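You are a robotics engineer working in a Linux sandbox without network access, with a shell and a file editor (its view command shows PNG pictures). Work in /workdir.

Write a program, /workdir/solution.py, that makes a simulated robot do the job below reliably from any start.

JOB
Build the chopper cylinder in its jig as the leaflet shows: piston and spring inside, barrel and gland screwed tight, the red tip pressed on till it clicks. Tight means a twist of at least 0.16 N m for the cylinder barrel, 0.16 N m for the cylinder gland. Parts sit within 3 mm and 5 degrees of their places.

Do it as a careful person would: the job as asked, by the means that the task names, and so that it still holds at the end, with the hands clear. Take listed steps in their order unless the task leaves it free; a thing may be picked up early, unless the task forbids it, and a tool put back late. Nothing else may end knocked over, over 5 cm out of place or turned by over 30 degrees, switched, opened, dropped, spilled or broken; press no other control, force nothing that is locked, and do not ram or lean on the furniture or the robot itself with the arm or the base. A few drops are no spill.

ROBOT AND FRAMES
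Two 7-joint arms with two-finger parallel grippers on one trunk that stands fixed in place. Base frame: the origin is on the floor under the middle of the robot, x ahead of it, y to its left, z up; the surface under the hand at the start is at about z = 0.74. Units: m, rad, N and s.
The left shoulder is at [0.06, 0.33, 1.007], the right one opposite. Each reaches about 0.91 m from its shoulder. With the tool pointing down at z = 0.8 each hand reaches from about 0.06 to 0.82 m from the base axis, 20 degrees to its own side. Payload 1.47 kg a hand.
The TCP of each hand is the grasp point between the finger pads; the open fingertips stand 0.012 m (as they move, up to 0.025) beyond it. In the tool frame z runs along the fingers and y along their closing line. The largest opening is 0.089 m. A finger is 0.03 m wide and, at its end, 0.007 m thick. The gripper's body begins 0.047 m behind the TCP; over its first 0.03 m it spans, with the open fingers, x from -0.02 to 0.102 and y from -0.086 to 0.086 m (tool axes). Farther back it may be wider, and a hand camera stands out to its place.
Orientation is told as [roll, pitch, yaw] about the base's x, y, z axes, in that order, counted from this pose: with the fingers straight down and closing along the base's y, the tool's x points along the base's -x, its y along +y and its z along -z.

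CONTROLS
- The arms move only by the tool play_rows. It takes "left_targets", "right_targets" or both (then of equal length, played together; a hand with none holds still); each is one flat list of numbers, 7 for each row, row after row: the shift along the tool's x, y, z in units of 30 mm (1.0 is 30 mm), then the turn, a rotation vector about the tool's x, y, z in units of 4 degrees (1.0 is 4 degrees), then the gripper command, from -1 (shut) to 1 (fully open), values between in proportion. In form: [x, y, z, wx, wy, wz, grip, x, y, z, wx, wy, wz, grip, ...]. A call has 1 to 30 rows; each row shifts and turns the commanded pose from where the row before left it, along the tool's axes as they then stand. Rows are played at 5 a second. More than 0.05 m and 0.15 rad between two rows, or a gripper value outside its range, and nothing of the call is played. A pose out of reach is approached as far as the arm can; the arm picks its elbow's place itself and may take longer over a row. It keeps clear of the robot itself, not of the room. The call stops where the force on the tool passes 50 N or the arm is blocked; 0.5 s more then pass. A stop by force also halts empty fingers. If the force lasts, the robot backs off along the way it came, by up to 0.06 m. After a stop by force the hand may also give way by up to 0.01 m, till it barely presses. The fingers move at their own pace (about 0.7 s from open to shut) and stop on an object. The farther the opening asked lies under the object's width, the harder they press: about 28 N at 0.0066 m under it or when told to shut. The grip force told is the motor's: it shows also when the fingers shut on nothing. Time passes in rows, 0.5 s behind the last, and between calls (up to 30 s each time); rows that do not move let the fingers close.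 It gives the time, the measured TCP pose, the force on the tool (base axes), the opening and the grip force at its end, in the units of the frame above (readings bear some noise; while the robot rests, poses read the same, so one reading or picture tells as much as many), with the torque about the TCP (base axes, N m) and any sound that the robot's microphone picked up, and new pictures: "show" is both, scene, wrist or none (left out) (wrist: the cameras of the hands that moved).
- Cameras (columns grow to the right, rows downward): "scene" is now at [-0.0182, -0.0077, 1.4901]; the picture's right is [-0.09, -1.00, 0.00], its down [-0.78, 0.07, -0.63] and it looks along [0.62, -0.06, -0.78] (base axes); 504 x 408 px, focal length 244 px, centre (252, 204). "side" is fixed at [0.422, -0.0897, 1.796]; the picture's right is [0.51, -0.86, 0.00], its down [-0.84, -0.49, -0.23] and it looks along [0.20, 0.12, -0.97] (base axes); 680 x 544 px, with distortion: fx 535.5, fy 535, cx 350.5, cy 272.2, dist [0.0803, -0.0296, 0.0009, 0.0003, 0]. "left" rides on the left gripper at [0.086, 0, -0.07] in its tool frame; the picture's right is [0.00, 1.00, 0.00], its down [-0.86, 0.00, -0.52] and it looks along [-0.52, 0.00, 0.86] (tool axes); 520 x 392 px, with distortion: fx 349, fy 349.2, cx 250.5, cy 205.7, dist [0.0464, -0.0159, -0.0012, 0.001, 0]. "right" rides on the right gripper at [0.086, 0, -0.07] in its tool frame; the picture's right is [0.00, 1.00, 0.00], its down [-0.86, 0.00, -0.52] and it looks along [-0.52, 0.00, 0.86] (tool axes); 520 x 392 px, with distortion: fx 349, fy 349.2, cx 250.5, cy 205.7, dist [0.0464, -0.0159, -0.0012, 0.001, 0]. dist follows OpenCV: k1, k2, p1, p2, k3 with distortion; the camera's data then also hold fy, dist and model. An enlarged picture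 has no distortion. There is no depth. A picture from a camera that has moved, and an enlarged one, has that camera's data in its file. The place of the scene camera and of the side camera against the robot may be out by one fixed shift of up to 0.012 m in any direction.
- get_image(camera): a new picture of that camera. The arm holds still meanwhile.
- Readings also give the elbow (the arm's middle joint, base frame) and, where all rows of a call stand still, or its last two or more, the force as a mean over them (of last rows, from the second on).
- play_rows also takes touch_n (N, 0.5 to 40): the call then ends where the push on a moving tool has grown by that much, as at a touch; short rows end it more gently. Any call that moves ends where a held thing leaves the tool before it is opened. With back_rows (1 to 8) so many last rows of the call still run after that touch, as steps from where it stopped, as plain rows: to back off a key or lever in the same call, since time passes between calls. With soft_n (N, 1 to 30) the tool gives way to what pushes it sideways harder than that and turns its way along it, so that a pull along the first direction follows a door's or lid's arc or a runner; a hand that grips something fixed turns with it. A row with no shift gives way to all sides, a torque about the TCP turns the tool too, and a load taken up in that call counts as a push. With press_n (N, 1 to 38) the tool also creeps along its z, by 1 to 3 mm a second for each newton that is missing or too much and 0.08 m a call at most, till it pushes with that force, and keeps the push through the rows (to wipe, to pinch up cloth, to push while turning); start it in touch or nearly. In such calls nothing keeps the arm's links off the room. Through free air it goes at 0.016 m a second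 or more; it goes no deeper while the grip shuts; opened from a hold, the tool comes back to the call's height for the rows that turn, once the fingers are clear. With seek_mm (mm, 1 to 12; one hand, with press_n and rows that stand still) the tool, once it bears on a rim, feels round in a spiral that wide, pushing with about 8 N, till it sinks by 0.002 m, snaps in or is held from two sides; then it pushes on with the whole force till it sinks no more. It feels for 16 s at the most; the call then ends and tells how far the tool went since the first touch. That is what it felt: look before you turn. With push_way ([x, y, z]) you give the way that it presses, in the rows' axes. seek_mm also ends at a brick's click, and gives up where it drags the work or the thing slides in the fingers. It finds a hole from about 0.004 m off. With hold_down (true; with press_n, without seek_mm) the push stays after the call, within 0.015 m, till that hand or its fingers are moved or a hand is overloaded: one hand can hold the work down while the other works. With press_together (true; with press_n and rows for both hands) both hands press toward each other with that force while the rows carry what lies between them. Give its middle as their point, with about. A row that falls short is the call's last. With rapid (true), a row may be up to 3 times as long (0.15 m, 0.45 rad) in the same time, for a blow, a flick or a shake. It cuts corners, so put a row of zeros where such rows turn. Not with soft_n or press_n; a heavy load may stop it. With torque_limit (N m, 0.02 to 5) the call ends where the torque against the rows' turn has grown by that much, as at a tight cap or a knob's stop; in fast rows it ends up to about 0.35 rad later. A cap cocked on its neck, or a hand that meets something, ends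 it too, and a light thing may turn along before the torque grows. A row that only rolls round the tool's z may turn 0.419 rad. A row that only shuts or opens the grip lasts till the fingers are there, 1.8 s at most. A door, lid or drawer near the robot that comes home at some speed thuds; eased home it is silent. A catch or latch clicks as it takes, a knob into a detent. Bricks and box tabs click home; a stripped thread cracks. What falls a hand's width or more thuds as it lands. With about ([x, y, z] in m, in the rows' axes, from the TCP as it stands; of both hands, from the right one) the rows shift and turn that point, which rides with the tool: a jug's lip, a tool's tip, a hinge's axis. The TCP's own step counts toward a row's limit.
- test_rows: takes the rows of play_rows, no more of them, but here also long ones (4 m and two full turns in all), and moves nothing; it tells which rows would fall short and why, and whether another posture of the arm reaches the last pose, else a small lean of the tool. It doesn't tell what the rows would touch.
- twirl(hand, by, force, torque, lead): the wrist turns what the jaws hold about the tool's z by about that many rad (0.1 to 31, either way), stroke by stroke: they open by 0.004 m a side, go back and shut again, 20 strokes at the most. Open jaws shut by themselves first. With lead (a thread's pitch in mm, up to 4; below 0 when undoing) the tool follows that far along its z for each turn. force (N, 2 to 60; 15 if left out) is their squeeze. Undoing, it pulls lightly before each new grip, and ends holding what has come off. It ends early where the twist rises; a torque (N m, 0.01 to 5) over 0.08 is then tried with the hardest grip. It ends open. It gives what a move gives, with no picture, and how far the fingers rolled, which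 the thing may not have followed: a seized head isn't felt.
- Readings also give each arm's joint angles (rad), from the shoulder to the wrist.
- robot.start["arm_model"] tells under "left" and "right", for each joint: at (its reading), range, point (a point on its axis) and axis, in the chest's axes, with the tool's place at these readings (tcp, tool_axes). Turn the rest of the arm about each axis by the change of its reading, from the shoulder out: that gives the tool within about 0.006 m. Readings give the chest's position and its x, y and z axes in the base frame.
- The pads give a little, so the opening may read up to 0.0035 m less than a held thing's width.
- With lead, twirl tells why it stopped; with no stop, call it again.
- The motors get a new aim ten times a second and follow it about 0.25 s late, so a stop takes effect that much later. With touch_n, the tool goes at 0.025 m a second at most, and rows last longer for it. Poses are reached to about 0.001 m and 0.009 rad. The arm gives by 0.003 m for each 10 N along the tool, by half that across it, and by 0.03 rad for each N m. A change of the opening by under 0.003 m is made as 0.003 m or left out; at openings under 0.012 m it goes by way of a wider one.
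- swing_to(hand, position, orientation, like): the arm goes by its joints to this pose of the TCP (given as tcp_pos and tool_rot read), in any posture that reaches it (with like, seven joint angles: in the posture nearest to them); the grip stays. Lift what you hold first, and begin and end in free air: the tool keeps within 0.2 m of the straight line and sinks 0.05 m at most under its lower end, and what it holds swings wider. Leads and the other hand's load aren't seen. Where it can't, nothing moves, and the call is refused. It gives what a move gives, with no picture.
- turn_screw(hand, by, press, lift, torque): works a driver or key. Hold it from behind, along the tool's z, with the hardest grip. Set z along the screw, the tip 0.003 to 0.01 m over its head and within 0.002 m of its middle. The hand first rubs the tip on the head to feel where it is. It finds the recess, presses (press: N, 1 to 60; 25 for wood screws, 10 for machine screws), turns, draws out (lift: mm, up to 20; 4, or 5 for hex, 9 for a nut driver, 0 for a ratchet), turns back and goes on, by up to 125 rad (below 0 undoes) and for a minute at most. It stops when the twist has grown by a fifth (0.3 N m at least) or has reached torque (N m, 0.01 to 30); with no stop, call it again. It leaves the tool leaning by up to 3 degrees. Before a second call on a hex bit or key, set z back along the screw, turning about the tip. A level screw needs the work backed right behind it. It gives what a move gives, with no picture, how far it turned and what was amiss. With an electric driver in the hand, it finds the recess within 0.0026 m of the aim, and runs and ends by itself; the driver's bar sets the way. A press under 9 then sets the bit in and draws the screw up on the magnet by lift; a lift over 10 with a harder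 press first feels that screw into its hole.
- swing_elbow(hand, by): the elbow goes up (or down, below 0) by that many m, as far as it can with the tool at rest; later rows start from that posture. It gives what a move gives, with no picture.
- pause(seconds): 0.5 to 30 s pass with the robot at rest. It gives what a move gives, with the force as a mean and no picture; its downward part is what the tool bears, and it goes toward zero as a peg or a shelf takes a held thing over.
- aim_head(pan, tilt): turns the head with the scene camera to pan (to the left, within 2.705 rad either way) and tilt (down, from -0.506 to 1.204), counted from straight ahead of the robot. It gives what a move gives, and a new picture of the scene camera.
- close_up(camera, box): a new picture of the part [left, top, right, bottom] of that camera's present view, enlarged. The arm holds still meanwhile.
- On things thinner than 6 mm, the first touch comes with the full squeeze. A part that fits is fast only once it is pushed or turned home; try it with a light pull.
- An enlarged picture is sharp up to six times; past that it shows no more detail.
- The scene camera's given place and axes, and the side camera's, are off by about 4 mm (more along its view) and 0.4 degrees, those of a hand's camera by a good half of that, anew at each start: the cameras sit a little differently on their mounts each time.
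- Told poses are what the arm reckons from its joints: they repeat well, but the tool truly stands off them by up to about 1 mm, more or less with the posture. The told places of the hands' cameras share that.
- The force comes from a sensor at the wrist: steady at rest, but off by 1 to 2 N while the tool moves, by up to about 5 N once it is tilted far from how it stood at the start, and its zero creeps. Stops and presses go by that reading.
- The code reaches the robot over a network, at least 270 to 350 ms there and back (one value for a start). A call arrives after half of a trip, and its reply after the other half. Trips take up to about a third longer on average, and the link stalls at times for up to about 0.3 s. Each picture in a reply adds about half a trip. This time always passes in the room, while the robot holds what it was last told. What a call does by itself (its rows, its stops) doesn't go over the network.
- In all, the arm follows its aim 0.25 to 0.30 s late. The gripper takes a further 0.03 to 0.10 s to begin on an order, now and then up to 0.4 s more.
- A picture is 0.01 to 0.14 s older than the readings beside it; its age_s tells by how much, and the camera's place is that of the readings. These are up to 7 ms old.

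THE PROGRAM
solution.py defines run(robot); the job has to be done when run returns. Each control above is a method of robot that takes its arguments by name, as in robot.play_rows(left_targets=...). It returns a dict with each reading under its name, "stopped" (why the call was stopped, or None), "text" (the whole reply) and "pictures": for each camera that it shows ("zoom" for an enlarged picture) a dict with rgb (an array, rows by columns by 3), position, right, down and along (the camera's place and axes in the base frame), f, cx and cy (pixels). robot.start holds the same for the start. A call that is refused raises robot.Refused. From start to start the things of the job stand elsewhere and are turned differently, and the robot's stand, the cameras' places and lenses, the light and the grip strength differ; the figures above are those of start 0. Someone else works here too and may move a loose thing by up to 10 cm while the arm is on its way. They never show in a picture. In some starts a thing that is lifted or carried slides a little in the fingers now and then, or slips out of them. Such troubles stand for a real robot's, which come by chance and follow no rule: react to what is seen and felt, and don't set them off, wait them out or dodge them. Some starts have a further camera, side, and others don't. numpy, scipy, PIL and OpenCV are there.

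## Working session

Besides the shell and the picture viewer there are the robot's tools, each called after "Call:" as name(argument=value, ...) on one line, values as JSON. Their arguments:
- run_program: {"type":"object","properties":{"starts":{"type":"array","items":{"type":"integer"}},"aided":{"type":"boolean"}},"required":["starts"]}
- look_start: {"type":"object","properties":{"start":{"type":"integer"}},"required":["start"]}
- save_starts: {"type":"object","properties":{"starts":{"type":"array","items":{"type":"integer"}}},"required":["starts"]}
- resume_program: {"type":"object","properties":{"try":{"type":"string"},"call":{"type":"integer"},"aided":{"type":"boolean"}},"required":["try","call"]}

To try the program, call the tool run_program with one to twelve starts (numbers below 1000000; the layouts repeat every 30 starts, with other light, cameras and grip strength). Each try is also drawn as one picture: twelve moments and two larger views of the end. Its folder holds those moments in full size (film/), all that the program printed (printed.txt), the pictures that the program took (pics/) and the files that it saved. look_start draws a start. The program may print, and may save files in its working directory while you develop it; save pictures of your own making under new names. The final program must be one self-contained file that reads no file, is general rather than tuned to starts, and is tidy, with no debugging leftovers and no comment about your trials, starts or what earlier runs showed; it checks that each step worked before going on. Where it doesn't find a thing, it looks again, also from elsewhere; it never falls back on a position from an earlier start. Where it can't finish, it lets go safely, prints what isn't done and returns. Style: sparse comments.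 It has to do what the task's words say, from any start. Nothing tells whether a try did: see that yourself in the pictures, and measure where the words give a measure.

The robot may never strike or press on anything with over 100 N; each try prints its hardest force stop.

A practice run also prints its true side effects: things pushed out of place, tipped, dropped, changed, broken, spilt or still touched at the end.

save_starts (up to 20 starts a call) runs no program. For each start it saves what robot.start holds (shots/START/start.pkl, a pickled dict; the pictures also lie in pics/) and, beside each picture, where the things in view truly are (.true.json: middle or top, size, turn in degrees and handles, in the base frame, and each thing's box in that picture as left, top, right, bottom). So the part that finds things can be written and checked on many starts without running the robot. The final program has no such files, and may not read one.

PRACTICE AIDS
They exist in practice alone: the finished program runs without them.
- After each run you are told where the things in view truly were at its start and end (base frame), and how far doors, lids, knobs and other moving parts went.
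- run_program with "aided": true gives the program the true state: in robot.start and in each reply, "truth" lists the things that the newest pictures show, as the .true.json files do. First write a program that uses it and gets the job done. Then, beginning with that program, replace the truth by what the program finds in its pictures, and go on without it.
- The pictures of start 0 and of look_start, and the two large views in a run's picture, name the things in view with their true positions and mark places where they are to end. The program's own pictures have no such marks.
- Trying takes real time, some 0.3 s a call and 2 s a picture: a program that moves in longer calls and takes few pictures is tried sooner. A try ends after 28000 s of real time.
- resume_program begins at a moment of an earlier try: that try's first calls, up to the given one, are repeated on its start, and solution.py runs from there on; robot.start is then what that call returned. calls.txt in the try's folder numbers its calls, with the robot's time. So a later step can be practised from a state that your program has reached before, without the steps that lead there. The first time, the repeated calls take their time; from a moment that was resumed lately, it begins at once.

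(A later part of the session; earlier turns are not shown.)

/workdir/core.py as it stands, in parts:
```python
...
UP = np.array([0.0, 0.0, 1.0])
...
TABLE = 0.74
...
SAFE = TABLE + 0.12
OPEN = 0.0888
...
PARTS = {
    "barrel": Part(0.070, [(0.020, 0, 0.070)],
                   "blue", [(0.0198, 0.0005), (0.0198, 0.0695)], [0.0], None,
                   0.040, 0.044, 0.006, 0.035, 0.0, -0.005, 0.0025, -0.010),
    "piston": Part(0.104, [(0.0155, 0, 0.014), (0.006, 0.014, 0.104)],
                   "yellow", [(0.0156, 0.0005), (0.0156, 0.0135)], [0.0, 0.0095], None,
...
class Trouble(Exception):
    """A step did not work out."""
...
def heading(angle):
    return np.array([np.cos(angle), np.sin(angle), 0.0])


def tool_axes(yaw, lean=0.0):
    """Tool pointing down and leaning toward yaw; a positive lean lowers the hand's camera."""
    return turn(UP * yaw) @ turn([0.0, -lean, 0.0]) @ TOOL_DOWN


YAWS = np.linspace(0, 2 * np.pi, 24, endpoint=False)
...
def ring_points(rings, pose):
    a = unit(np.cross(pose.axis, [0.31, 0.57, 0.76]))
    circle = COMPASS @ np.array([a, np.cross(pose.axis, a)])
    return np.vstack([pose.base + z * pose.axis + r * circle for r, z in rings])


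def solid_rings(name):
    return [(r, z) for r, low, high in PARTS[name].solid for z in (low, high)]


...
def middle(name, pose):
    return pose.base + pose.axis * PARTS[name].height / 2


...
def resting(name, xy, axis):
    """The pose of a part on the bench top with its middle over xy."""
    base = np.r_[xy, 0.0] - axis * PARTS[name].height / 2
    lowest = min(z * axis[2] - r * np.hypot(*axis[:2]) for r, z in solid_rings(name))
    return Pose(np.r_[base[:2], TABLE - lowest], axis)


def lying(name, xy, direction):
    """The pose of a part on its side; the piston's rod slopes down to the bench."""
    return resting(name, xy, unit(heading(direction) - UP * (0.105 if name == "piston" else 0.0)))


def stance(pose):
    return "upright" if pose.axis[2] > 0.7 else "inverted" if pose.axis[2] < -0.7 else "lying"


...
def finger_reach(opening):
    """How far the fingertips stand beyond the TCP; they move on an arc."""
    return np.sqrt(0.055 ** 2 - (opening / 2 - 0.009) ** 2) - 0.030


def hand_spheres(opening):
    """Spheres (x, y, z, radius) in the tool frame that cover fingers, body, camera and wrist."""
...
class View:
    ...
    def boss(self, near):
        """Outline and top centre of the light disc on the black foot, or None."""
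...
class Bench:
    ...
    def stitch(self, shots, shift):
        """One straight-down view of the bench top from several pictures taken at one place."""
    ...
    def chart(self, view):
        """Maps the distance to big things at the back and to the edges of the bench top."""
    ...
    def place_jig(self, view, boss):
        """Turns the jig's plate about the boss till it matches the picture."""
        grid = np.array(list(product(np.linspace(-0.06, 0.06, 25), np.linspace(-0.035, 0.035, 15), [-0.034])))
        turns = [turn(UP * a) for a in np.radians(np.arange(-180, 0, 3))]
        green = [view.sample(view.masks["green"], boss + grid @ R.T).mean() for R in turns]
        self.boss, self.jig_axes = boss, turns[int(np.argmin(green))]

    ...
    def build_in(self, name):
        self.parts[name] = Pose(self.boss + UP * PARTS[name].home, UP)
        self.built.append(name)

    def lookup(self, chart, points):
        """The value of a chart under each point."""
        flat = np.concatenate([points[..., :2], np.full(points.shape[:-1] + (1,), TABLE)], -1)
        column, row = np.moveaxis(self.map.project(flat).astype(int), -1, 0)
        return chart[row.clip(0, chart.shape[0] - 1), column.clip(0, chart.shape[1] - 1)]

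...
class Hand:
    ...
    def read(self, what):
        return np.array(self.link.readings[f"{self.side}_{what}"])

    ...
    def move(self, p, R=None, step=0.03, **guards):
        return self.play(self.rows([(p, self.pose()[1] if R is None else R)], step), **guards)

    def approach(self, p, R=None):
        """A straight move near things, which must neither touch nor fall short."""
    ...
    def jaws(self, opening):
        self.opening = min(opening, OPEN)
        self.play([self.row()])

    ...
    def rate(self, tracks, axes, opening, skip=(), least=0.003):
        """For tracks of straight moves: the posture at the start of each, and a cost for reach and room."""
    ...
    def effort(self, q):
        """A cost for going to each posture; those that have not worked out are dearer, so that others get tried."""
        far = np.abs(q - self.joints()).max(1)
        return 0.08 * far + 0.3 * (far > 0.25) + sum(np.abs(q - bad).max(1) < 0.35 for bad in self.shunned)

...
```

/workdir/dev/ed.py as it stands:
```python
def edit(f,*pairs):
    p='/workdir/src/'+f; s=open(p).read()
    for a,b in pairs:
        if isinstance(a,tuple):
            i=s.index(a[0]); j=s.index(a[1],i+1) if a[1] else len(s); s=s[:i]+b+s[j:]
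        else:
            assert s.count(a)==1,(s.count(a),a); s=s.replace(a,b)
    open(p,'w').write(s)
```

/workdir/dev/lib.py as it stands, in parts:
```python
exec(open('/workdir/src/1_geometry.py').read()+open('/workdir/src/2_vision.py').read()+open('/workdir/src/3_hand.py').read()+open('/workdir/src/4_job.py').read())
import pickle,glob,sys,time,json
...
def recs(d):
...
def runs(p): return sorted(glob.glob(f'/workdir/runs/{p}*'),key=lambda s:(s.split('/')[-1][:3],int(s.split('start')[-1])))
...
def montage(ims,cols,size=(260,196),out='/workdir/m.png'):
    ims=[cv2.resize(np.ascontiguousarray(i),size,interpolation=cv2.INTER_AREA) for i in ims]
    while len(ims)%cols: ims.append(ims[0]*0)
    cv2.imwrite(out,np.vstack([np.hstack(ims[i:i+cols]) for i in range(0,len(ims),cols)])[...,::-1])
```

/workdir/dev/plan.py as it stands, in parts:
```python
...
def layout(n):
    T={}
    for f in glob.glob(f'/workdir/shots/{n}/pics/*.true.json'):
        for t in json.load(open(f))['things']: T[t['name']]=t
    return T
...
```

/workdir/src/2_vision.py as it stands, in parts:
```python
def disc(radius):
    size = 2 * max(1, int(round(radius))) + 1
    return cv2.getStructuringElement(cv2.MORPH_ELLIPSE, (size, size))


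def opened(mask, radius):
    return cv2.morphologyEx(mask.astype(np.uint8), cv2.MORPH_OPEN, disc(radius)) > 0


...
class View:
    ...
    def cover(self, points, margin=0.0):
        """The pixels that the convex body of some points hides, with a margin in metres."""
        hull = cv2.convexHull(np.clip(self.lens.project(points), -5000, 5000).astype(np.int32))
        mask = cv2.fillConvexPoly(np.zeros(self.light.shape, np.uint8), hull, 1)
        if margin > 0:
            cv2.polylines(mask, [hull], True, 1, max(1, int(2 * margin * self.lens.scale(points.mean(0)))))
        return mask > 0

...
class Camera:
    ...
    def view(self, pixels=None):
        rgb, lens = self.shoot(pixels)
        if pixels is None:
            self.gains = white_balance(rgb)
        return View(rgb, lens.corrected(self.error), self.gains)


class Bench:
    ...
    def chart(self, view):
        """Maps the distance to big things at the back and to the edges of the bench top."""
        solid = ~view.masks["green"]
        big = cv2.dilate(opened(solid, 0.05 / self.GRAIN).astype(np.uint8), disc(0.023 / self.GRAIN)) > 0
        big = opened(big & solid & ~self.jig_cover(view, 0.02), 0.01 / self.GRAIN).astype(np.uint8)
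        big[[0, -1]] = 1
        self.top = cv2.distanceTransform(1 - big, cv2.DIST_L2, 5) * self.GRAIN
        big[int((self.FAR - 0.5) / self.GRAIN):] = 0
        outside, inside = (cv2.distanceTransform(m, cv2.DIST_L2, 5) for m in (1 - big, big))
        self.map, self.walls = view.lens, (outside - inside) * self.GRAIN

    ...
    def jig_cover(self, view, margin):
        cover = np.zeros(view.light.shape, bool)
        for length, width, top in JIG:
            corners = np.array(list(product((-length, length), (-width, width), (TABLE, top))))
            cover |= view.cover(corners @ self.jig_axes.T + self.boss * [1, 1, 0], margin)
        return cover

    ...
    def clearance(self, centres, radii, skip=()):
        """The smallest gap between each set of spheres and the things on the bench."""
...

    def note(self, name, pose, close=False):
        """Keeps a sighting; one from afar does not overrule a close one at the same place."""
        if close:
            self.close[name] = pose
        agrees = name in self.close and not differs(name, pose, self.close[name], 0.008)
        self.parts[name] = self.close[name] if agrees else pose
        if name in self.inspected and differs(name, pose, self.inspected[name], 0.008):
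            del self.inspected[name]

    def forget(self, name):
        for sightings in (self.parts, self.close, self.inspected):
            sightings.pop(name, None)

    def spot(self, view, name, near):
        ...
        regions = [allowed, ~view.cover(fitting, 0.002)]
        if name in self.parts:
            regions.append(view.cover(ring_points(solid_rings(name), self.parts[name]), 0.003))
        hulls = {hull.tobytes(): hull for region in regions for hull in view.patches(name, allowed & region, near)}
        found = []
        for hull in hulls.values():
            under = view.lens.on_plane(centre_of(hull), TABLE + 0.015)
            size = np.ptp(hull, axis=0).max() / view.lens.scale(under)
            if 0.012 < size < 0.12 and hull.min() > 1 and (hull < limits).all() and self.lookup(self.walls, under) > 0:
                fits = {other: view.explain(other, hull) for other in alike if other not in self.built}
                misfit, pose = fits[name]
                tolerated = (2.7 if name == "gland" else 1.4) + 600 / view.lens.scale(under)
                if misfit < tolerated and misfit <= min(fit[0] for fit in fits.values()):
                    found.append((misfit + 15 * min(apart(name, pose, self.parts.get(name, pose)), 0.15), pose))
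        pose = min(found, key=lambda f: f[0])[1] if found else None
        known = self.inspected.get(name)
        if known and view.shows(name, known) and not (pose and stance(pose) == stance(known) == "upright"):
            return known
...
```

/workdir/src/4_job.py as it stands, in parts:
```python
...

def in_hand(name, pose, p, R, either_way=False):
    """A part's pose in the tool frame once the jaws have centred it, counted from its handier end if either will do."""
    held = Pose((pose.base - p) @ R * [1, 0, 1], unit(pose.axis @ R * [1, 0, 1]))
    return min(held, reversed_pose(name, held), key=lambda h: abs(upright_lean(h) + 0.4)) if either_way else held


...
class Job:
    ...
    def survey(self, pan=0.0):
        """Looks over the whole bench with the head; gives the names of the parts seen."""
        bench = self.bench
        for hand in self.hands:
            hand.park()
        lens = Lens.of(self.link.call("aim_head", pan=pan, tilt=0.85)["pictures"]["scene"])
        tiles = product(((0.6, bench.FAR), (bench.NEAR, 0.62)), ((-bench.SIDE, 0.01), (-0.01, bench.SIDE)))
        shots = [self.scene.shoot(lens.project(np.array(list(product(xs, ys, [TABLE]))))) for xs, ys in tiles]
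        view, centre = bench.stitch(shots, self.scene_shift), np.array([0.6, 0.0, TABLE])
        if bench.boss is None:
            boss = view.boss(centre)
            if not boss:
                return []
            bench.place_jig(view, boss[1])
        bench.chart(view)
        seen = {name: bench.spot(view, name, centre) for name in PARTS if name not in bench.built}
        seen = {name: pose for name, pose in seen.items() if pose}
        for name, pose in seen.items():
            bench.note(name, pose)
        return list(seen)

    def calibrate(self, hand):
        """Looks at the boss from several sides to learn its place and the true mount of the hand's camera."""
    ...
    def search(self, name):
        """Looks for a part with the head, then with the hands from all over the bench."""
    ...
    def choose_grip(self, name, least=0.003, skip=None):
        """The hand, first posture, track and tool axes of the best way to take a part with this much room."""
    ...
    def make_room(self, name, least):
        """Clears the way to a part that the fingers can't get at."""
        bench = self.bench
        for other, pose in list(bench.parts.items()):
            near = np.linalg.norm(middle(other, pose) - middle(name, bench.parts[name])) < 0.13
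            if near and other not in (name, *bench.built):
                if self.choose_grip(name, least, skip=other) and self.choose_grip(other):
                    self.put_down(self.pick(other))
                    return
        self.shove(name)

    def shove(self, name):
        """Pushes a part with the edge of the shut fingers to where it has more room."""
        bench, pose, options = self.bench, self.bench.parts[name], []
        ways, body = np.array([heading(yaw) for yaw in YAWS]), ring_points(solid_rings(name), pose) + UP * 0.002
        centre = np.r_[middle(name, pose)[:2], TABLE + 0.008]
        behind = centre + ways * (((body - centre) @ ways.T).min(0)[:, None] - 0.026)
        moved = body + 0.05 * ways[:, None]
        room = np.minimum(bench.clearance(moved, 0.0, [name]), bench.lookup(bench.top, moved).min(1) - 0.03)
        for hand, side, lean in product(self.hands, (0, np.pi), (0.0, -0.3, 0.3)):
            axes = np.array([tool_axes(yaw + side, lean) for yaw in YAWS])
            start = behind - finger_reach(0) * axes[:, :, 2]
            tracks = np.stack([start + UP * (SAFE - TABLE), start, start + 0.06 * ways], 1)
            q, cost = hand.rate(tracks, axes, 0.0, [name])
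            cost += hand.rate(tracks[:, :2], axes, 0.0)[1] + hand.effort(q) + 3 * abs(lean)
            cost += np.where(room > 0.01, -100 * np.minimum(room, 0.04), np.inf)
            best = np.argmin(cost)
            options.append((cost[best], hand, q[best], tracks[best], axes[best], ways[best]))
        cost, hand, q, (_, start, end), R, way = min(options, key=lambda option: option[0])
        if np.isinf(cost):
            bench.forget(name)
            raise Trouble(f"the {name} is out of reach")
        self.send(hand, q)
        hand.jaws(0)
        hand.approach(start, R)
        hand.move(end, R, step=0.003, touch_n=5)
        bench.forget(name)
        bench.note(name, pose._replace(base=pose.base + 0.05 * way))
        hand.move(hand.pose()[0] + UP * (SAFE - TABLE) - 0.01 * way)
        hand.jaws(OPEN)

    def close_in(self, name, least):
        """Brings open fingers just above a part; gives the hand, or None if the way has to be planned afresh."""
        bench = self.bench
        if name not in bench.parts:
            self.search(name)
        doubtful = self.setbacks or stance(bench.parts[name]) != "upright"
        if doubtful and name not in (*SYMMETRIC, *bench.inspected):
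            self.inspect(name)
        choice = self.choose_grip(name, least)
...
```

View /workdir/m.png

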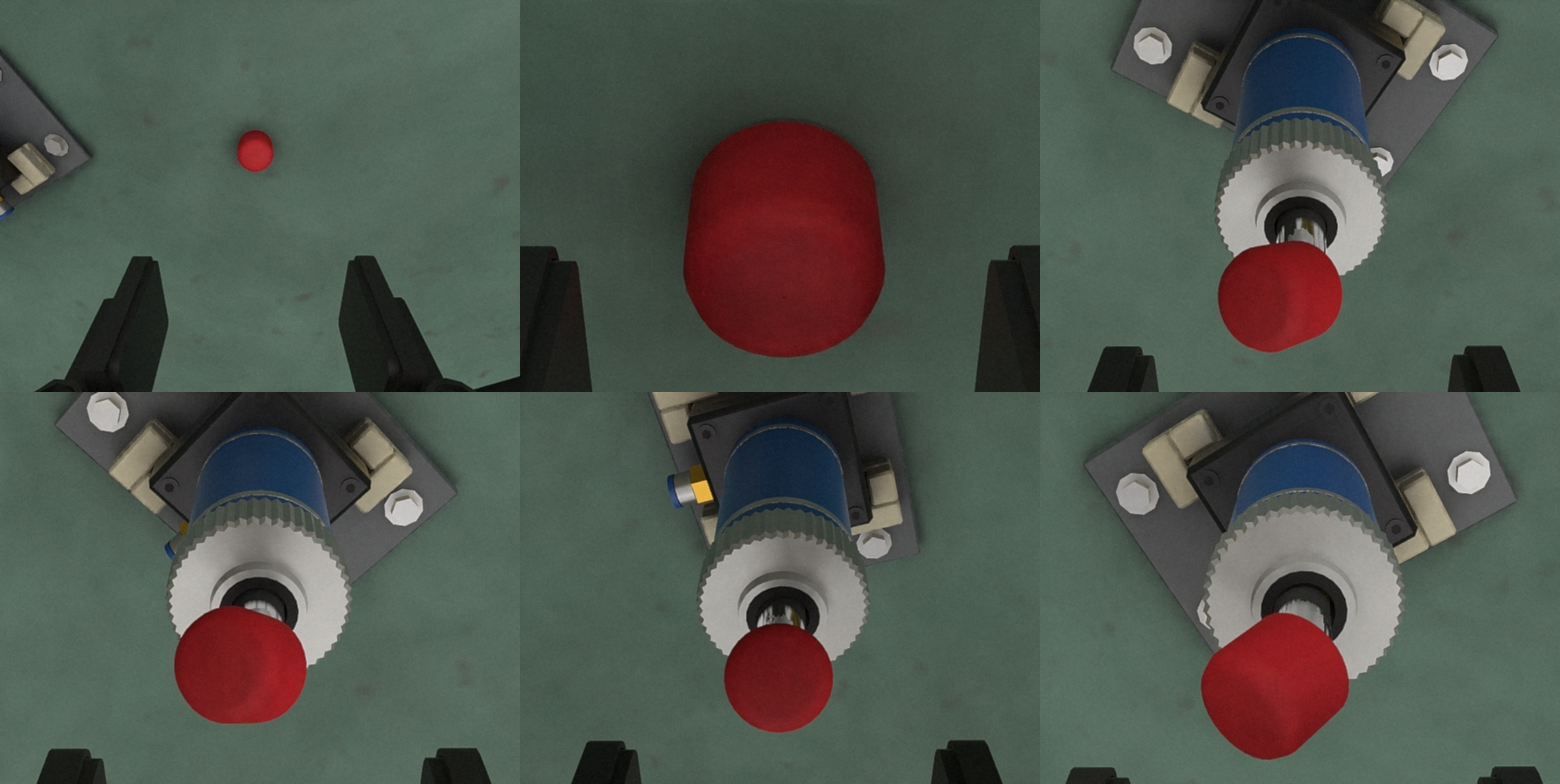

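```bash
cd /workdir; cat > dev/z2.py <<'EOF'
import re,glob,sys
for f in sorted(sum([glob.glob(f'/workdir/runs/{p}*/log.txt') for p in sys.argv[1:]],[])):
    L=open(f).read().split('\n')
    idx=[i for i,l in enumerate(L) if l.startswith('< measure') and ' tip ' in l and 'True' in l]
    if not idx: continue
    i=idx[-1]; lean=[l for l in L[:i] if l.startswith('< choose_grip tip')][-1]
    out=[]; z0=None; sq=[]
    for l in L[i:]:
        if l.startswith('> click'): break
        m=re.search(r"n=(\d+) (\{.*?\})? ?p=\[(\S+), (\S+), (\S+)\] F=\[(.*?)\].* w=(\S+)",l)
        if l.startswith('> square'): out.append('|')
        if m:
            z=float(m.group(5)); w=float(m.group(7))
            if z0 is None and w<0.03: z0=z
            if w<0.03:
                tag='P' if m.group(2) and 'press' in m.group(2) else 'T' if 'stopped' in l else ''
                if 'seek' in l: tag='S'
                out.append(f"{w*1000:.1f}"+(f"{tag}({(z-z0-0.144)*1000:+.1f})" if tag else ''))
    print(f.split('/')[-2],re.search(r'lean \S+',lean).group(0),' '.join(out[:20]))
EOF
python3 dev/z2.py 020 026 027 028
```

```text
020_start17 lean -0.0 19.2 19.2 19.2 19.2 19.2 20.8 21.3 21.3T(+2.3) 21.3P(+0.9) | 21.5 21.3
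020_start18 lean -7.0 19.0 19.0 19.0 19.0 19.0 20.7 21.1 21.1T(+1.7) | 21.1 21.1
020_start20 lean -7.0 19.7 19.7 19.7 19.7 19.7 21.8 22.1 22.1T(+1.1) | 22.1 21.8
020_start23 lean -7.0 19.6 19.6 19.6 19.6 19.6 21.6 22.0 22.0T(+2.5) 22.0P(+1.8) | 22.0 22.0
020_start24 lean -0.0 19.1 18.8 18.8 18.8 18.8 20.8 21.1 21.1T(+1.1) | 21.1 21.1
020_start25 lean 14.0 18.7 18.7 18.7 18.7 18.7 21.2 21.2 21.2T(+1.1) | 22.0 22.0
020_start26 lean 14.0 19.2 19.2 19.2 19.2 19.2 21.3 21.3 21.3T(+3.4) 21.3P(+2.8) 21.3S(-3.1) | 21.9 21.6
020_start27 lean -7.0 19.2 19.2 19.2 19.2 19.2 21.6 21.6 21.6T(+1.7) | 21.6 22.0
020_start28 lean -7.0 18.7 18.7 18.7 18.7 18.7 21.2 21.6 21.6T(+2.0) | 22.0 22.0
020_start29 lean -14.0 19.1 19.1 19.1 19.1 19.1 21.5 21.5 21.5T(+1.6) | 22.1 22.1
020_start6 lean -7.0 19.2 19.2 19.2 19.2 19.2 21.3 21.3 21.3T(+2.0) 21.3P(+0.7) | 22.0 22.0
020_start8 lean -0.0 19.2 19.2 19.2 19.2 19.2 21.6 22.1 22.1T(+1.7) | 22.1 22.1
026_start12 lean -14.0 18.3 18.3 18.3 18.3 18.3 20.8 21.1 21.1T(+2.0) 21.1P(+0.6) | 21.7 21.7
026_start15 lean -0.0 19.7 19.7 19.7 19.7 19.7 21.6 21.9 21.9T(+2.4) 21.9P(+1.3) | 21.6 21.6
026_start16 lean -21.0 19.2 19.2 19.2 19.2 21.6 22.0 22.0T(+1.7) | 21.2 21.6
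026_start2 lean -28.0 18.8 18.8 18.8 18.8 18.8 21.2 21.6 21.6T(+1.4) | 21.6 21.6
026_start20 lean -7.0 19.7 19.7 19.7 19.7 19.7 21.1 21.8 21.8T(+0.9) | 22.1 21.8
026_start21 lean 14.0 18.7 18.7 18.7 18.7 21.2 21.2 21.2T(+4.7) 21.2P(+3.9) 21.2S(+1.3) | 21.2 21.2
026_start23 lean -7.0 19.6 19.6 19.6 19.6 19.6 21.6 22.0 22.0T(+2.2) 22.0P(+1.6) | 22.0 22.0
026_start27 lean -7.0 19.2 19.2 19.2 19.2 19.2 19.2 21.2 21.6 21.6T(+1.5) | 22.0 22.0
026_start28 lean -7.0 18.7 18.7 18.7 18.7 18.7 21.2 21.6 21.6T(+1.7) | 21.6 21.6
026_start3 lean -14.0 18.6 18.6 18.6 18.6 20.9 21.3 21.3T(+2.2) 21.3P(+1.2) | 22.0 22.0
026_start6 lean 7.0 19.2 19.2 19.2 19.2 19.2 20.7 21.3 21.3T(+3.2) 21.3P(+0.4) | 21.3 21.3
026_start9 lean -7.0 19.1 19.1 19.1 19.1 19.1 21.5 22.0 22.0T(+2.0) 22.0P(+0.2) | 21.5 21.5
027_start0 lean -7.0 19.6 19.6 19.6 19.6 19.6 21.6 22.0 22.0T(+0.4) | 22.0 22.0
027_start23 lean -14.0 18.8 18.8 18.8 18.8 18.8 20.9 21.1 21.1T(+2.4) 21.1P(+1.6) | 21.1 21.1
027_start9 lean 14.0 19.1 19.1 19.1 19.1 19.1 21.2 21.5 21.5T(+3.1) 21.5P(+0.4) | 22.3 22.9
028_start0 lean -0.0 19.6 19.6 19.6 19.6 19.6 21.1 21.6 21.6T(+1.3) | 21.6 21.6
028_start1 lean -7.0 19.2 19.2 19.2 19.2 19.2 21.7 22.0 22.0T(+1.8) | 22.0 22.0
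028_start10 lean -0.0 19.2 19.2 19.2 19.2 19.2 21.6 22.1 22.1T(+2.5) 22.1P(+1.5) | 26.5 | 26.5 | 25.2 | 22.4 26.5 | 26.5
028_start11 lean -0.0 19.2 19.2 19.2 19.2 19.2 21.1 21.6 21.6T(+2.2) 21.6P(+0.9) | 21.6 21.6
028_start14 lean -14.0 19.6 19.6 19.6 19.6 19.6 21.6 22.0 22.0T(+1.6) | 21.2 21.2
028_start17 lean 7.0 19.2 19.2 19.2 19.2 19.2 20.8 21.3 21.3T(+2.0) | 22.0 22.0
028_start18 lean -7.0 19.7 19.7 19.7 19.7 19.7 21.8 22.1 22.1T(+2.2) 22.1P(+0.2) | 21.8 22.1
028_start4 lean -0.0 18.4 18.4 18.4 18.4 18.4 20.8 21.3 21.3T(+2.0) | 21.3 21.3
028_start5 lean -21.0 19.1 19.1 19.1 19.1 19.1 21.2 22.0 22.0T(+1.7) | 22.0 22.0
028_start7 lean -14.0 19.2 19.2 19.2 19.2 19.2 21.6 22.0 22.0T(+1.8) | 22.0 22.0
028_start8 lean -0.0 19.2 19.2 19.2 19.2 19.2 21.6 22.1 22.1T(+1.8) | 21.6 21.6
```

```bash
cd /workdir/dev; cat > z3.py <<'EOF'
exec(open('plan.py').read().split("if __name__")[0])
names=set()
for n in range(30):
    T=layout(n); names|=set(T)
    if 'leaflet' in T: print(n,{k:T['leaflet'][k] for k in T['leaflet'] if k not in('name','box')}, T.get('cylinder foot',{}).get('centre'))
print(names)
EOF
python3 z3.py; cat sv.py
cat > z4.py <<'EOF'
exec(open('lib.py').read())
R=recs('/workdir/runs/028_start13')
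S=[r for r in R if 'barrel' in r['tag'] and r['camera']!='scene']
montage([r['rgb'] for r in S[:4]],2,(640,480))
EOF
python3 z4.py
```

```text
6 {'centre': [0.834, -0.029, 0.873], 'size': [0.42, 0.193, 0.265], 'yaw': -82.0, 'tilt': 0, 'foot_top_z': [0.74, 1.005]} [0.624, 0.05, 0.768]
{'cylinder gland', 'piston with rod', 'leaflet', 'cylinder foot', 'cylinder barrel', 'return spring', 'rod tip'}
exec(open('lib.py').read())
from multiprocessing import Pool
def work(d):
    R=[r for r in recs(d) if r['camera']=='scene'][:4]
    if len(R)<4: return ''
    b=Bench(); v=b.stitch([(r['rgb'],r['lens']) for r in R],np.zeros(3)); c=np.array([0.6,0,TABLE])
    boss=v.boss(c)
    if not boss: return d+' no boss'
    b.place_jig(v,boss[1]); b.chart(v)
    T={}
    for r in recs(d)[:10][::-1]: T.update(r['T'])
    if 'foot' not in T: return d+' (no truth)'
    off=b.boss[:2]-(np.array(T['foot']['centre'][:2])+[.0065,0])
    s=d.split('/')[-1]
    for n in PARTS:
        p=b.spot(v,n,c)
        if p is None:
            s+=f' | {n} NONE'
            for h in v.patches(n,True,c):
                m,q=v.explain(n,h)
                if np.linalg.norm(middle(n,q)[:2]-off-T[n]['centre'][:2])<0.03: s+=f' (misfit {m:.2f} wall {b.lookup(b.walls,q.base):.3f} other {[round(v.explain(o,h)[0],2) for o in ("piston","spring")]})'
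        else:
            e=(middle(n,p)[:2]-off-T[n]['centre'][:2])*1000
            want='upright' if T[n]['tilt']<20 else 'lying'
            if np.linalg.norm(e)>5 or stance(p)!=want: s+=f' | {n} {e} {stance(p)}'
    return s
if __name__=='__main__':
    for s in Pool(2).map(work,sum([runs(p) for p in sys.argv[1].split(',')],[])): print(s)
```

View /workdir/m.png

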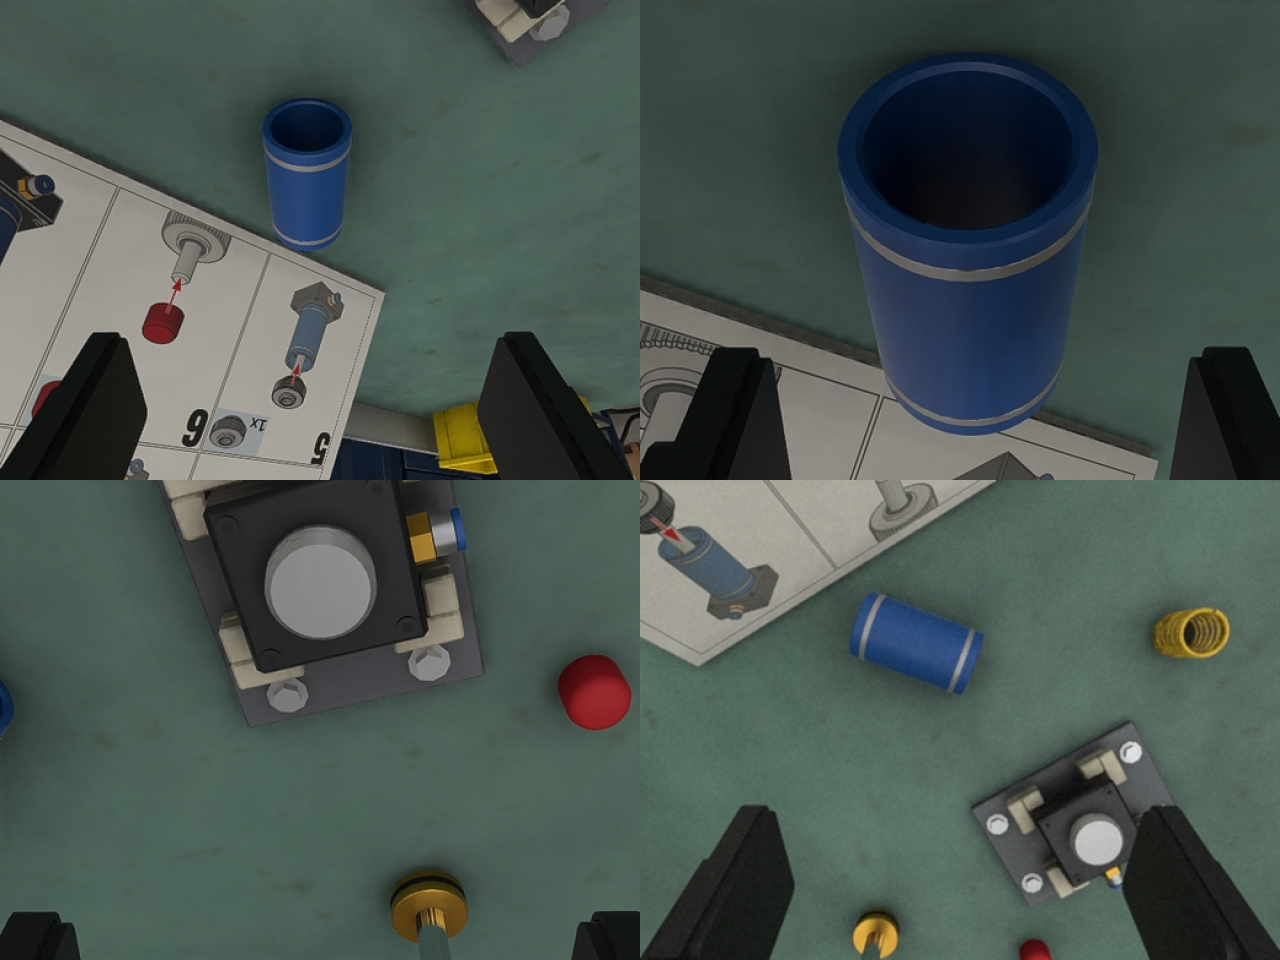

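```bash
cd /workdir/dev; nproc; cat > near.py <<'EOF'
exec(open('lib.py').read())
from multiprocessing import Pool
class Fake:
    class Refused(Exception): pass
    def __init__(s,d): s.start=pickle.load(open(d+'/start.pkl','rb'))
class Planned(Exception): pass
def job_of(d):
    R=[r for r in recs(d) if r['camera']=='scene'][:4]
    J=Job(Fake(d)); b=J.bench; v=b.stitch([(r['rgb'],r['lens']) for r in R],np.zeros(3)); c=np.array([0.6,0,TABLE])
    b.place_jig(v,v.boss(c)[1]); b.chart(v)
    for h in J.hands: h.boss=b.boss; J.link.readings[h.side+'_joint angles']=np.r_[h.PARKED,0]
    def send(h,q): raise Planned(h,q)
    J.send=send
    return J
def cases(J,rng,n,where):
    b=J.bench; out=[]
    while len(out)<n:
        name=rng.choice(list(PARTS)); xy=np.array([rng.uniform(.45,.86),rng.uniform(-.3,.3)])
        up=rng.random()<(0.15 if name=='barrel' else 0.5)
        pose=resting(name,xy,UP) if up else lying(name,xy,rng.uniform(0,6.28))
        P=ring_points(solid_rings(name),pose); b.parts={}; b.built=[]
        w=b.lookup(b.walls,P-0.25*(P[:,2:]-TABLE)*[1,0,0]).min()
        loc=np.abs((P-b.boss)@b.jig_axes); j=np.hypot(np.maximum(loc[:,0]-.064,0),np.maximum(loc[:,1]-.042,0)).min()
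        cj=np.abs((middle(name,pose)-b.boss)@b.jig_axes)
        if w<0.002 or j<0.002 or (cj[0]<.07 and cj[1]<.05): continue
        if (where=='wall' and w<0.04 and xy[0]>.7) or (where=='jig' and j<0.02): out.append((name,pose,w,j))
    return out
def work(a):
    d,where=a; J=job_of(d); b=J.bench; rng=np.random.default_rng(int(d.split('start')[-1])); res=[]
    for name,pose,w,j in cases(J,rng,8,where):
        b.parts={}; b.built=[]
        for k in PARTS:
            if k==name: break
            b.build_in(k)
        b.parts[name]=pose; t=time.process_time()
        if J.choose_grip(name): r='grip'
        else:
            try: J.make_room(name,0.003); r='?'
            except Planned: r='room'
            except Trouble: r='NONE'
        res.append((where,r,name,stance(pose),middle(name,pose).round(3),pose.axis.round(2),round(w,3),round(j,3),d.split('/')[-1],round(time.process_time()-t,1)))
    return res
if __name__=='__main__':
    from collections import Counter
    res=sum(Pool(2).map(work,[(d,w) for d in runs('028') for w in ('wall','jig')]),[])
    for r in res:
        if r[1]=='NONE': print(*r)
    print(sorted(Counter(r[:2] for r in res).items()), max(r[-1] for r in res))
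EOF
time OMP_NUM_THREADS=1 python3 near.py
```

```text
2
wall NONE tip lying [ 0.84 -0.08  0.75] [-0.83 -0.55  0.  ] 0.014 0.176 028_start0 0.5
wall NONE gland upright [ 0.86 -0.11  0.75] [0. 0. 1.] 0.03 0.193 028_start0 0.6
wall NONE gland lying [0.82 0.04 0.76] [0.34 0.94 0.  ] 0.006 0.14 028_start0 0.6
jig NONE gland lying [0.68 0.   0.76] [0.89 0.46 0.  ] 0.149 0.004 028_start0 1.0
wall NONE spring lying [ 0.84 -0.21  0.75] [-0.38  0.93  0.  ] 0.004 0.277 028_start1 0.5
wall NONE tip upright [ 0.84 -0.21  0.75] [0. 0. 1.] 0.005 0.286 028_start1 0.5
wall NONE piston lying [0.85 0.17 0.75] [ 0.06 -0.99 -0.1 ] 0.011 0.156 028_start1 0.5
wall NONE gland lying [0.83 0.11 0.76] [0.89 0.47 0.  ] 0.023 0.128 028_start1 0.6
wall NONE tip lying [0.84 0.18 0.75] [ 0.56 -0.83  0.  ] 0.018 0.148 028_start1 0.5
wall NONE spring lying [0.84 0.09 0.75] [0.92 0.4  0.  ] 0.008 0.137 028_start1 0.6
wall NONE tip lying [0.85 0.12 0.75] [-0.62  0.78  0.  ] 0.009 0.152 028_start1 0.5
jig NONE tip lying [0.71 0.12 0.75] [-0.36  0.93  0.  ] 0.151 0.014 028_start1 0.8
wall NONE gland lying [ 0.83 -0.19  0.76] [-0.28 -0.96  0.  ] 0.024 0.219 028_start4 0.6
wall NONE tip upright [0.84 0.1  0.75] [0. 0. 1.] 0.014 0.152 028_start4 0.5
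wall NONE tip lying [ 0.81 -0.07  0.75] [0.97 0.26 0.  ] 0.026 0.137 028_start4 0.4
wall NONE tip lying [0.82 0.02 0.75] [-0.16  0.99  0.  ] 0.02 0.139 028_start4 0.4
wall NONE gland lying [ 0.82 -0.08  0.76] [ 0.58 -0.82  0.  ] 0.009 0.142 028_start4 0.7
wall NONE gland lying [ 0.79 -0.09  0.76] [ 0.13 -0.99  0.  ] 0.036 0.12 028_start4 0.6
wall NONE barrel lying [ 0.84 -0.16  0.76] [ 0.49 -0.87  0.  ] 0.005 0.187 028_start4 0.6
jig NONE tip lying [0.57 0.06 0.75] [-0.97 -0.25  0.  ] 0.281 0.011 028_start4 1.1
jig NONE spring lying [0.56 0.05 0.75] [ 0.65 -0.76  0.  ] 0.278 0.007 028_start4 1.2
wall NONE tip lying [ 0.84 -0.06  0.75] [-0.94 -0.34  0.  ] 0.018 0.141 028_start5 0.4
wall NONE gland upright [ 0.83 -0.08  0.75] [0. 0. 1.] 0.01 0.143 028_start5 0.6
wall NONE piston lying [ 0.83 -0.24  0.75] [-0.79  0.61 -0.1 ] 0.035 0.252 028_start5 0.6
wall NONE piston lying [ 0.81 -0.22  0.75] [ 0.    0.99 -0.1 ] 0.024 0.225 028_start5 0.6
wall NONE tip lying [ 0.85 -0.08  0.75] [-0.9  -0.44  0.  ] 0.003 0.162 028_start5 0.5
jig NONE gland lying [0.75 0.1  0.76] [-0.97  0.23  0.  ] 0.145 0.016 028_start5 0.8
jig NONE spring upright [0.74 0.12 0.76] [0. 0. 1.] 0.159 0.007 028_start5 0.9
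wall NONE tip lying [ 0.84 -0.03  0.75] [-1.  -0.1  0. ] 0.039 0.117 028_start7 0.4
wall NONE spring lying [0.83 0.02 0.75] [-0.55 -0.84  0.  ] 0.037 0.086 028_start7 0.5
wall NONE barrel lying [0.86 0.26 0.76] [ 0.17 -0.99  0.  ] 0.016 0.137 028_start7 0.5
wall NONE tip lying [0.85 0.04 0.75] [-0.2   0.98  0.  ] 0.035 0.105 028_start7 0.4
jig NONE tip lying [0.62 0.12 0.75] [-0.51  0.86  0.  ] 0.261 0.007 028_start7 1.0
wall NONE tip lying [0.77 0.28 0.75] [-0.04  1.    0.  ] 0.031 0.225 028_start8 0.7
wall NONE spring lying [0.74 0.18 0.75] [-0.33 -0.95  0.  ] 0.027 0.117 028_start8 0.9
wall NONE tip lying [ 0.72 -0.08  0.75] [-1.  -0.1  0. ] 0.018 0.044 028_start8 0.7
wall NONE tip lying [0.76 0.14 0.75] [ 0.82 -0.58  0.  ] 0.004 0.103 028_start8 0.7
jig NONE spring lying [0.7  0.09 0.75] [0.59 0.81 0.  ] 0.037 0.016 028_start8 0.9
jig NONE barrel lying [0.68 0.09 0.76] [-0.35  0.94  0.  ] 0.041 0.005 028_start8 0.9
jig NONE spring lying [0.55 0.   0.75] [0.66 0.75 0.  ] 0.153 0.006 028_start8 1.1
wall NONE barrel lying [ 0.81 -0.05  0.76] [-0.54  0.84  0.  ] 0.012 0.098 028_start10 0.6
wall NONE tip lying [ 0.81 -0.07  0.75] [-0.05 -1.    0.  ] 0.032 0.132 028_start10 0.5
wall NONE gland upright [0.85 0.11 0.75] [0. 0. 1.] 0.004 0.149 028_start10 0.5
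wall NONE piston lying [ 0.81 -0.01  0.75] [-0.09 -0.99 -0.1 ] 0.035 0.122 028_start10 0.6
wall NONE piston lying [0.83 0.12 0.75] [-0.39 -0.91 -0.1 ] 0.011 0.126 028_start10 0.5
wall NONE gland lying [ 0.83 -0.01  0.76] [ 0.34 -0.94  0.  ] 0.011 0.128 028_start10 0.6
jig NONE barrel lying [0.58 0.1  0.76] [-0.48 -0.88  0.  ] 0.261 0.014 028_start10 1.2
wall NONE barrel lying [ 0.8  -0.17  0.76] [-0.05  1.    0.  ] 0.039 0.116 028_start11 0.6
wall NONE piston lying [ 0.86 -0.28  0.75] [ 0.97 -0.21 -0.1 ] 0.02 0.237 028_start13 0.5
wall NONE tip upright [0.83 0.02 0.75] [0. 0. 1.] 0.004 0.141 028_start13 0.5
wall NONE piston lying [ 0.81 -0.1   0.75] [-0.15 -0.98 -0.1 ] 0.029 0.117 028_start13 0.5
wall NONE gland lying [ 0.83 -0.05  0.76] [0.79 0.61 0.  ] 0.004 0.132 028_start13 0.6
wall NONE tip lying [ 0.82 -0.21  0.75] [0.29 0.96 0.  ] 0.028 0.196 028_start14 0.5
wall NONE spring lying [0.77 0.14 0.75] [ 0.19 -0.98  0.  ] 0.02 0.094 028_start14 0.7
wall NONE gland lying [0.77 0.27 0.76] [-0.12  0.99  0.  ] 0.023 0.195 028_start14 0.7
jig NONE spring upright [ 0.58 -0.    0.76] [0. 0. 1.] 0.22 0.003 028_start14 1.2
jig NONE spring lying [ 0.71 -0.01  0.75] [ 0.99 -0.17  0.  ] 0.08 0.014 028_start14 1.1
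wall NONE spring lying [ 0.77 -0.02  0.75] [ 0.89 -0.46  0.  ] 0.016 0.075 028_start17 0.7
wall NONE tip lying [ 0.77 -0.09  0.75] [-0.66  0.75  0.  ] 0.024 0.086 028_start17 0.6
wall NONE spring lying [0.77 0.04 0.75] [-0.71 -0.7   0.  ] 0.019 0.07 028_start17 0.6
wall NONE barrel lying [0.85 0.12 0.76] [-0.89  0.46  0.  ] 0.01 0.167 028_start17 0.6
wall NONE gland lying [ 0.77 -0.06  0.76] [-0.39 -0.92  0.  ] 0.016 0.075 028_start17 0.8
wall NONE tip upright [ 0.79 -0.24  0.75] [0. 0. 1.] 0.016 0.174 028_start17 0.7
wall NONE tip lying [0.77 0.02 0.75] [-0.43  0.9   0.  ] 0.02 0.086 028_start17 0.6
jig NONE piston lying [ 0.57 -0.08  0.75] [ 0.55 -0.83 -0.1 ] 0.209 0.017 028_start17 1.1
wall NONE tip upright [ 0.85 -0.14  0.75] [0. 0. 1.] 0.008 0.152 028_start18 0.5
wall NONE barrel lying [0.84 0.14 0.76] [0.62 0.78 0.  ] 0.018 0.156 028_start18 0.6
wall NONE piston lying [ 0.85 -0.2   0.75] [-0.41  0.91 -0.1 ] 0.012 0.14 028_start18 0.4
[(('jig', 'NONE'), 14), (('jig', 'grip'), 69), (('jig', 'room'), 13), (('wall', 'NONE'), 54), (('wall', 'grip'), 42)] 1.4
real	1m12.479s
user	2m8.194s
sys	0m0.709s
```

```bash
cd /workdir; cp -r src dev/src_v2; python3 - <<'EOF'
exec(open('dev/ed.py').read())
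edit('2_vision.py',
('''        big = cv2.dilate(opened(solid, 0.05 / self.GRAIN).astype(np.uint8), disc(0.023 / self.GRAIN)) > 0
        big = opened(big & solid & ~self.jig_cover(view, 0.02), 0.01 / self.GRAIN).astype(np.uint8)
''','''        core = opened(solid, 0.05 / self.GRAIN)
        for name, pose in self.parts.items():
            solid &= ~view.cover(ring_points(solid_rings(name), pose), 0.004)
        big = core | solid & (cv2.dilate(core.astype(np.uint8), disc(0.023 / self.GRAIN)) > 0)
        big = opened(big & ~self.jig_cover(view, 0.02), 0.01 / self.GRAIN).astype(np.uint8)
'''),
('''            if 0.012 < size < 0.12 and hull.min() > 1 and (hull < limits).all() and self.lookup(self.walls, under) > 0:
''','''            whole = hull.min() > 1 and (hull < limits).all()
            if whole and 0.012 < size < 0.12 and self.lookup(self.walls, under) > -0.015:
'''))
edit('4_job.py',
('''            bench.note(name, pose)
        return list(seen)
''','''            bench.note(name, pose)
        bench.chart(view)
        return list(seen)
'''),
('''        self.shove(name)
''','''        self.drag(name)
'''),
(('    def shove(self, name):','    def close_in('),'''    def drag(self, name):
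        """Pinches a part any way the fingers fit round it, and slides it to where it has more room."""
        bench, pose, options = self.bench, self.bench.parts[name], []
        pull = bench.way_out(name)
        p, axes, price = pinches(name, pose)
        tracks = np.stack([p + axes[:, :, 2] * (SAFE - TABLE) / axes[:, 2:, 2], p], 1)
        for opening in (0.038, 0.048, 0.058, 0.072, OPEN):
            balls = hand_spheres(opening)
            fit = bench.clearance(p[:, None] + balls[:, :3] @ axes.transpose(0, 2, 1), balls[:, 3]) > 0.001
            for hand in self.hands if fit.any() else ():
                q, cost = hand.rate(tracks[fit], axes[fit], opening, least=0.001)
                cost += hand.rate(tracks[fit] + pull, axes[fit], opening, [name], 0.001)[1] + hand.effort(q)
                best = np.argmin(cost + price[fit])
                options.append((cost[best] + price[fit][best], hand, q[best], p[fit][best], axes[fit][best], opening))
        cost, *choice = min(options, key=lambda option: option[0], default=[np.inf])
        if np.isinf(cost):
            bench.forget(name)
            raise Trouble(f"the {name} is out of reach")
        hand, q, grip, R, opening = choice
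        self.send(hand, q)
        hand.jaws(opening)
        bench.forget(name)
        bench.note(name, pose._replace(base=pose.base + pull))
        hand.approach(grip, R)
        hand.jaws(0)
        hand.move(grip + pull + UP * 0.001, R, step=0.004, touch_n=5)
        hand.jaws(opening)
        hand.move(hand.pose()[0] + R[:, 2] * (SAFE - TABLE) / R[2, 2])

'''),
('''def in_hand(''','''def pinches(name, pose):
    """Tool places and axes of all ways to pinch a part, and a cost for those that are off its middle or askew."""
    options = []
    for share, across, lean in product((0.2, 0.5, 0.8), (-0.010, 0.0, 0.010), np.radians([-35, -18, 0, 18, 35, 50])):
        pinch = pose.base + share * PARTS[name].height * pose.axis
        bite = min(0.008, (pinch[2] - TABLE - 0.002 - 0.015 * abs(np.sin(lean)) + across * np.sin(lean)) / np.cos(lean))
        for skew in YAWS if bite > 0.002 else ():
            R = tool_axes(np.arctan2(pose.axis[1], pose.axis[0]) + skew, lean)
            price = abs(share - 0.5) + 30 * abs(across) + (stance(pose) == "lying") * abs(np.sin(2 * skew))
            options.append((pinch - R @ [across, 0, finger_reach(0.02) - bite], R, price))
    return (np.array(column) for column in zip(*options))


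def in_hand('''))
edit('2_vision.py',
('''    def note(self''','''    def way_out(self, name):
        """A short slide over the bench top that leads a part into the open."""
        body = ring_points(solid_rings(name), self.parts[name]) + UP * 0.002
        ways, room = np.array([heading(yaw) for yaw in YAWS]), 0.0
        for distance in (0.01, 0.03, 0.06):
            moved = body + distance * ways[:, None]
            gap = np.minimum(self.clearance(moved, 0.0, [name]), self.lookup(self.top, moved).min(1) - 0.02)
            room += np.minimum(gap, 0.05) - 0.1 * (gap == 0)
        return 0.06 * ways[np.argmax(room)]

    def note(self'''))
EOF
cd dev; python3 - <<'EOF'
exec(open('lib.py').read())
R=tool_axes(0,0.5); print(R)
p,ax,pr=pinches('tip',lying('tip',(0.5,0),0.3)); print(p.shape)
low=np.min([(p+ax@[x,0,finger_reach(0.02)])[:,2] for x in (-.015,.015)],0)-TABLE; print(low.min(),low.max())
print([finger_reach(o) for o in (0,0.012,0.018,0.028,0.04,0.07,OPEN)])
EOF
sed -i 's/b.place_jig(v,v.boss(c)\[1\]); b.chart(v)/b.place_jig(v,v.boss(c)[1]); b.chart(v); b.parts={k:p for k in PARTS if (p:=b.spot(v,k,c))}; b.chart(v)/' near.py; time OMP_NUM_THREADS=1 python3 near.py
```

```text
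[[-0.88  0.    0.48]
 [ 0.    1.    0.  ]
 [-0.48  0.   -0.88]]
(720, 3)
0.0020000000000000018 0.0030000000000000027
[np.float64(0.024258639865002145), np.float64(0.024918120870983926), np.float64(0.025), np.float64(0.024772255750516614), np.float64(0.02388877434122992), np.float64(0.018466483264210534), np.float64(0.012093229859444145)]
jig NONE gland lying [0.68 0.   0.76] [0.89 0.46 0.  ] 0.149 0.004 028_start0 1.0
wall NONE spring lying [0.84 0.09 0.75] [0.92 0.4  0.  ] 0.008 0.137 028_start1 0.9
wall NONE tip lying [0.85 0.12 0.75] [-0.62  0.78  0.  ] 0.009 0.152 028_start1 0.5
jig NONE tip lying [0.71 0.12 0.75] [-0.36  0.93  0.  ] 0.151 0.014 028_start1 0.6
wall NONE tip lying [0.82 0.02 0.75] [-0.16  0.99  0.  ] 0.02 0.139 028_start4 0.7
wall NONE tip lying [ 0.85 -0.08  0.75] [-0.9  -0.44  0.  ] 0.003 0.162 028_start5 0.3
jig NONE gland lying [0.75 0.1  0.76] [-0.97  0.23  0.  ] 0.145 0.016 028_start5 0.8
jig NONE spring upright [0.74 0.12 0.76] [0. 0. 1.] 0.159 0.007 028_start5 0.7
wall NONE tip lying [0.85 0.04 0.75] [-0.2   0.98  0.  ] 0.035 0.105 028_start7 0.9
wall NONE tip lying [0.76 0.14 0.75] [ 0.82 -0.58  0.  ] 0.004 0.103 028_start8 0.3
wall NONE tip upright [0.83 0.02 0.75] [0. 0. 1.] 0.012 0.141 028_start13 0.7
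jig NONE spring lying [ 0.71 -0.01  0.75] [ 0.99 -0.17  0.  ] 0.08 0.014 028_start14 0.8
wall NONE spring lying [ 0.77 -0.02  0.75] [ 0.89 -0.46  0.  ] 0.016 0.075 028_start17 1.0
[(('jig', 'NONE'), 5), (('jig', 'grip'), 69), (('jig', 'room'), 22), (('wall', 'NONE'), 8), (('wall', 'grip'), 42), (('wall', 'room'), 46)] 3.7
real	1m36.910s
user	2m47.681s
sys	0m0.633s
```

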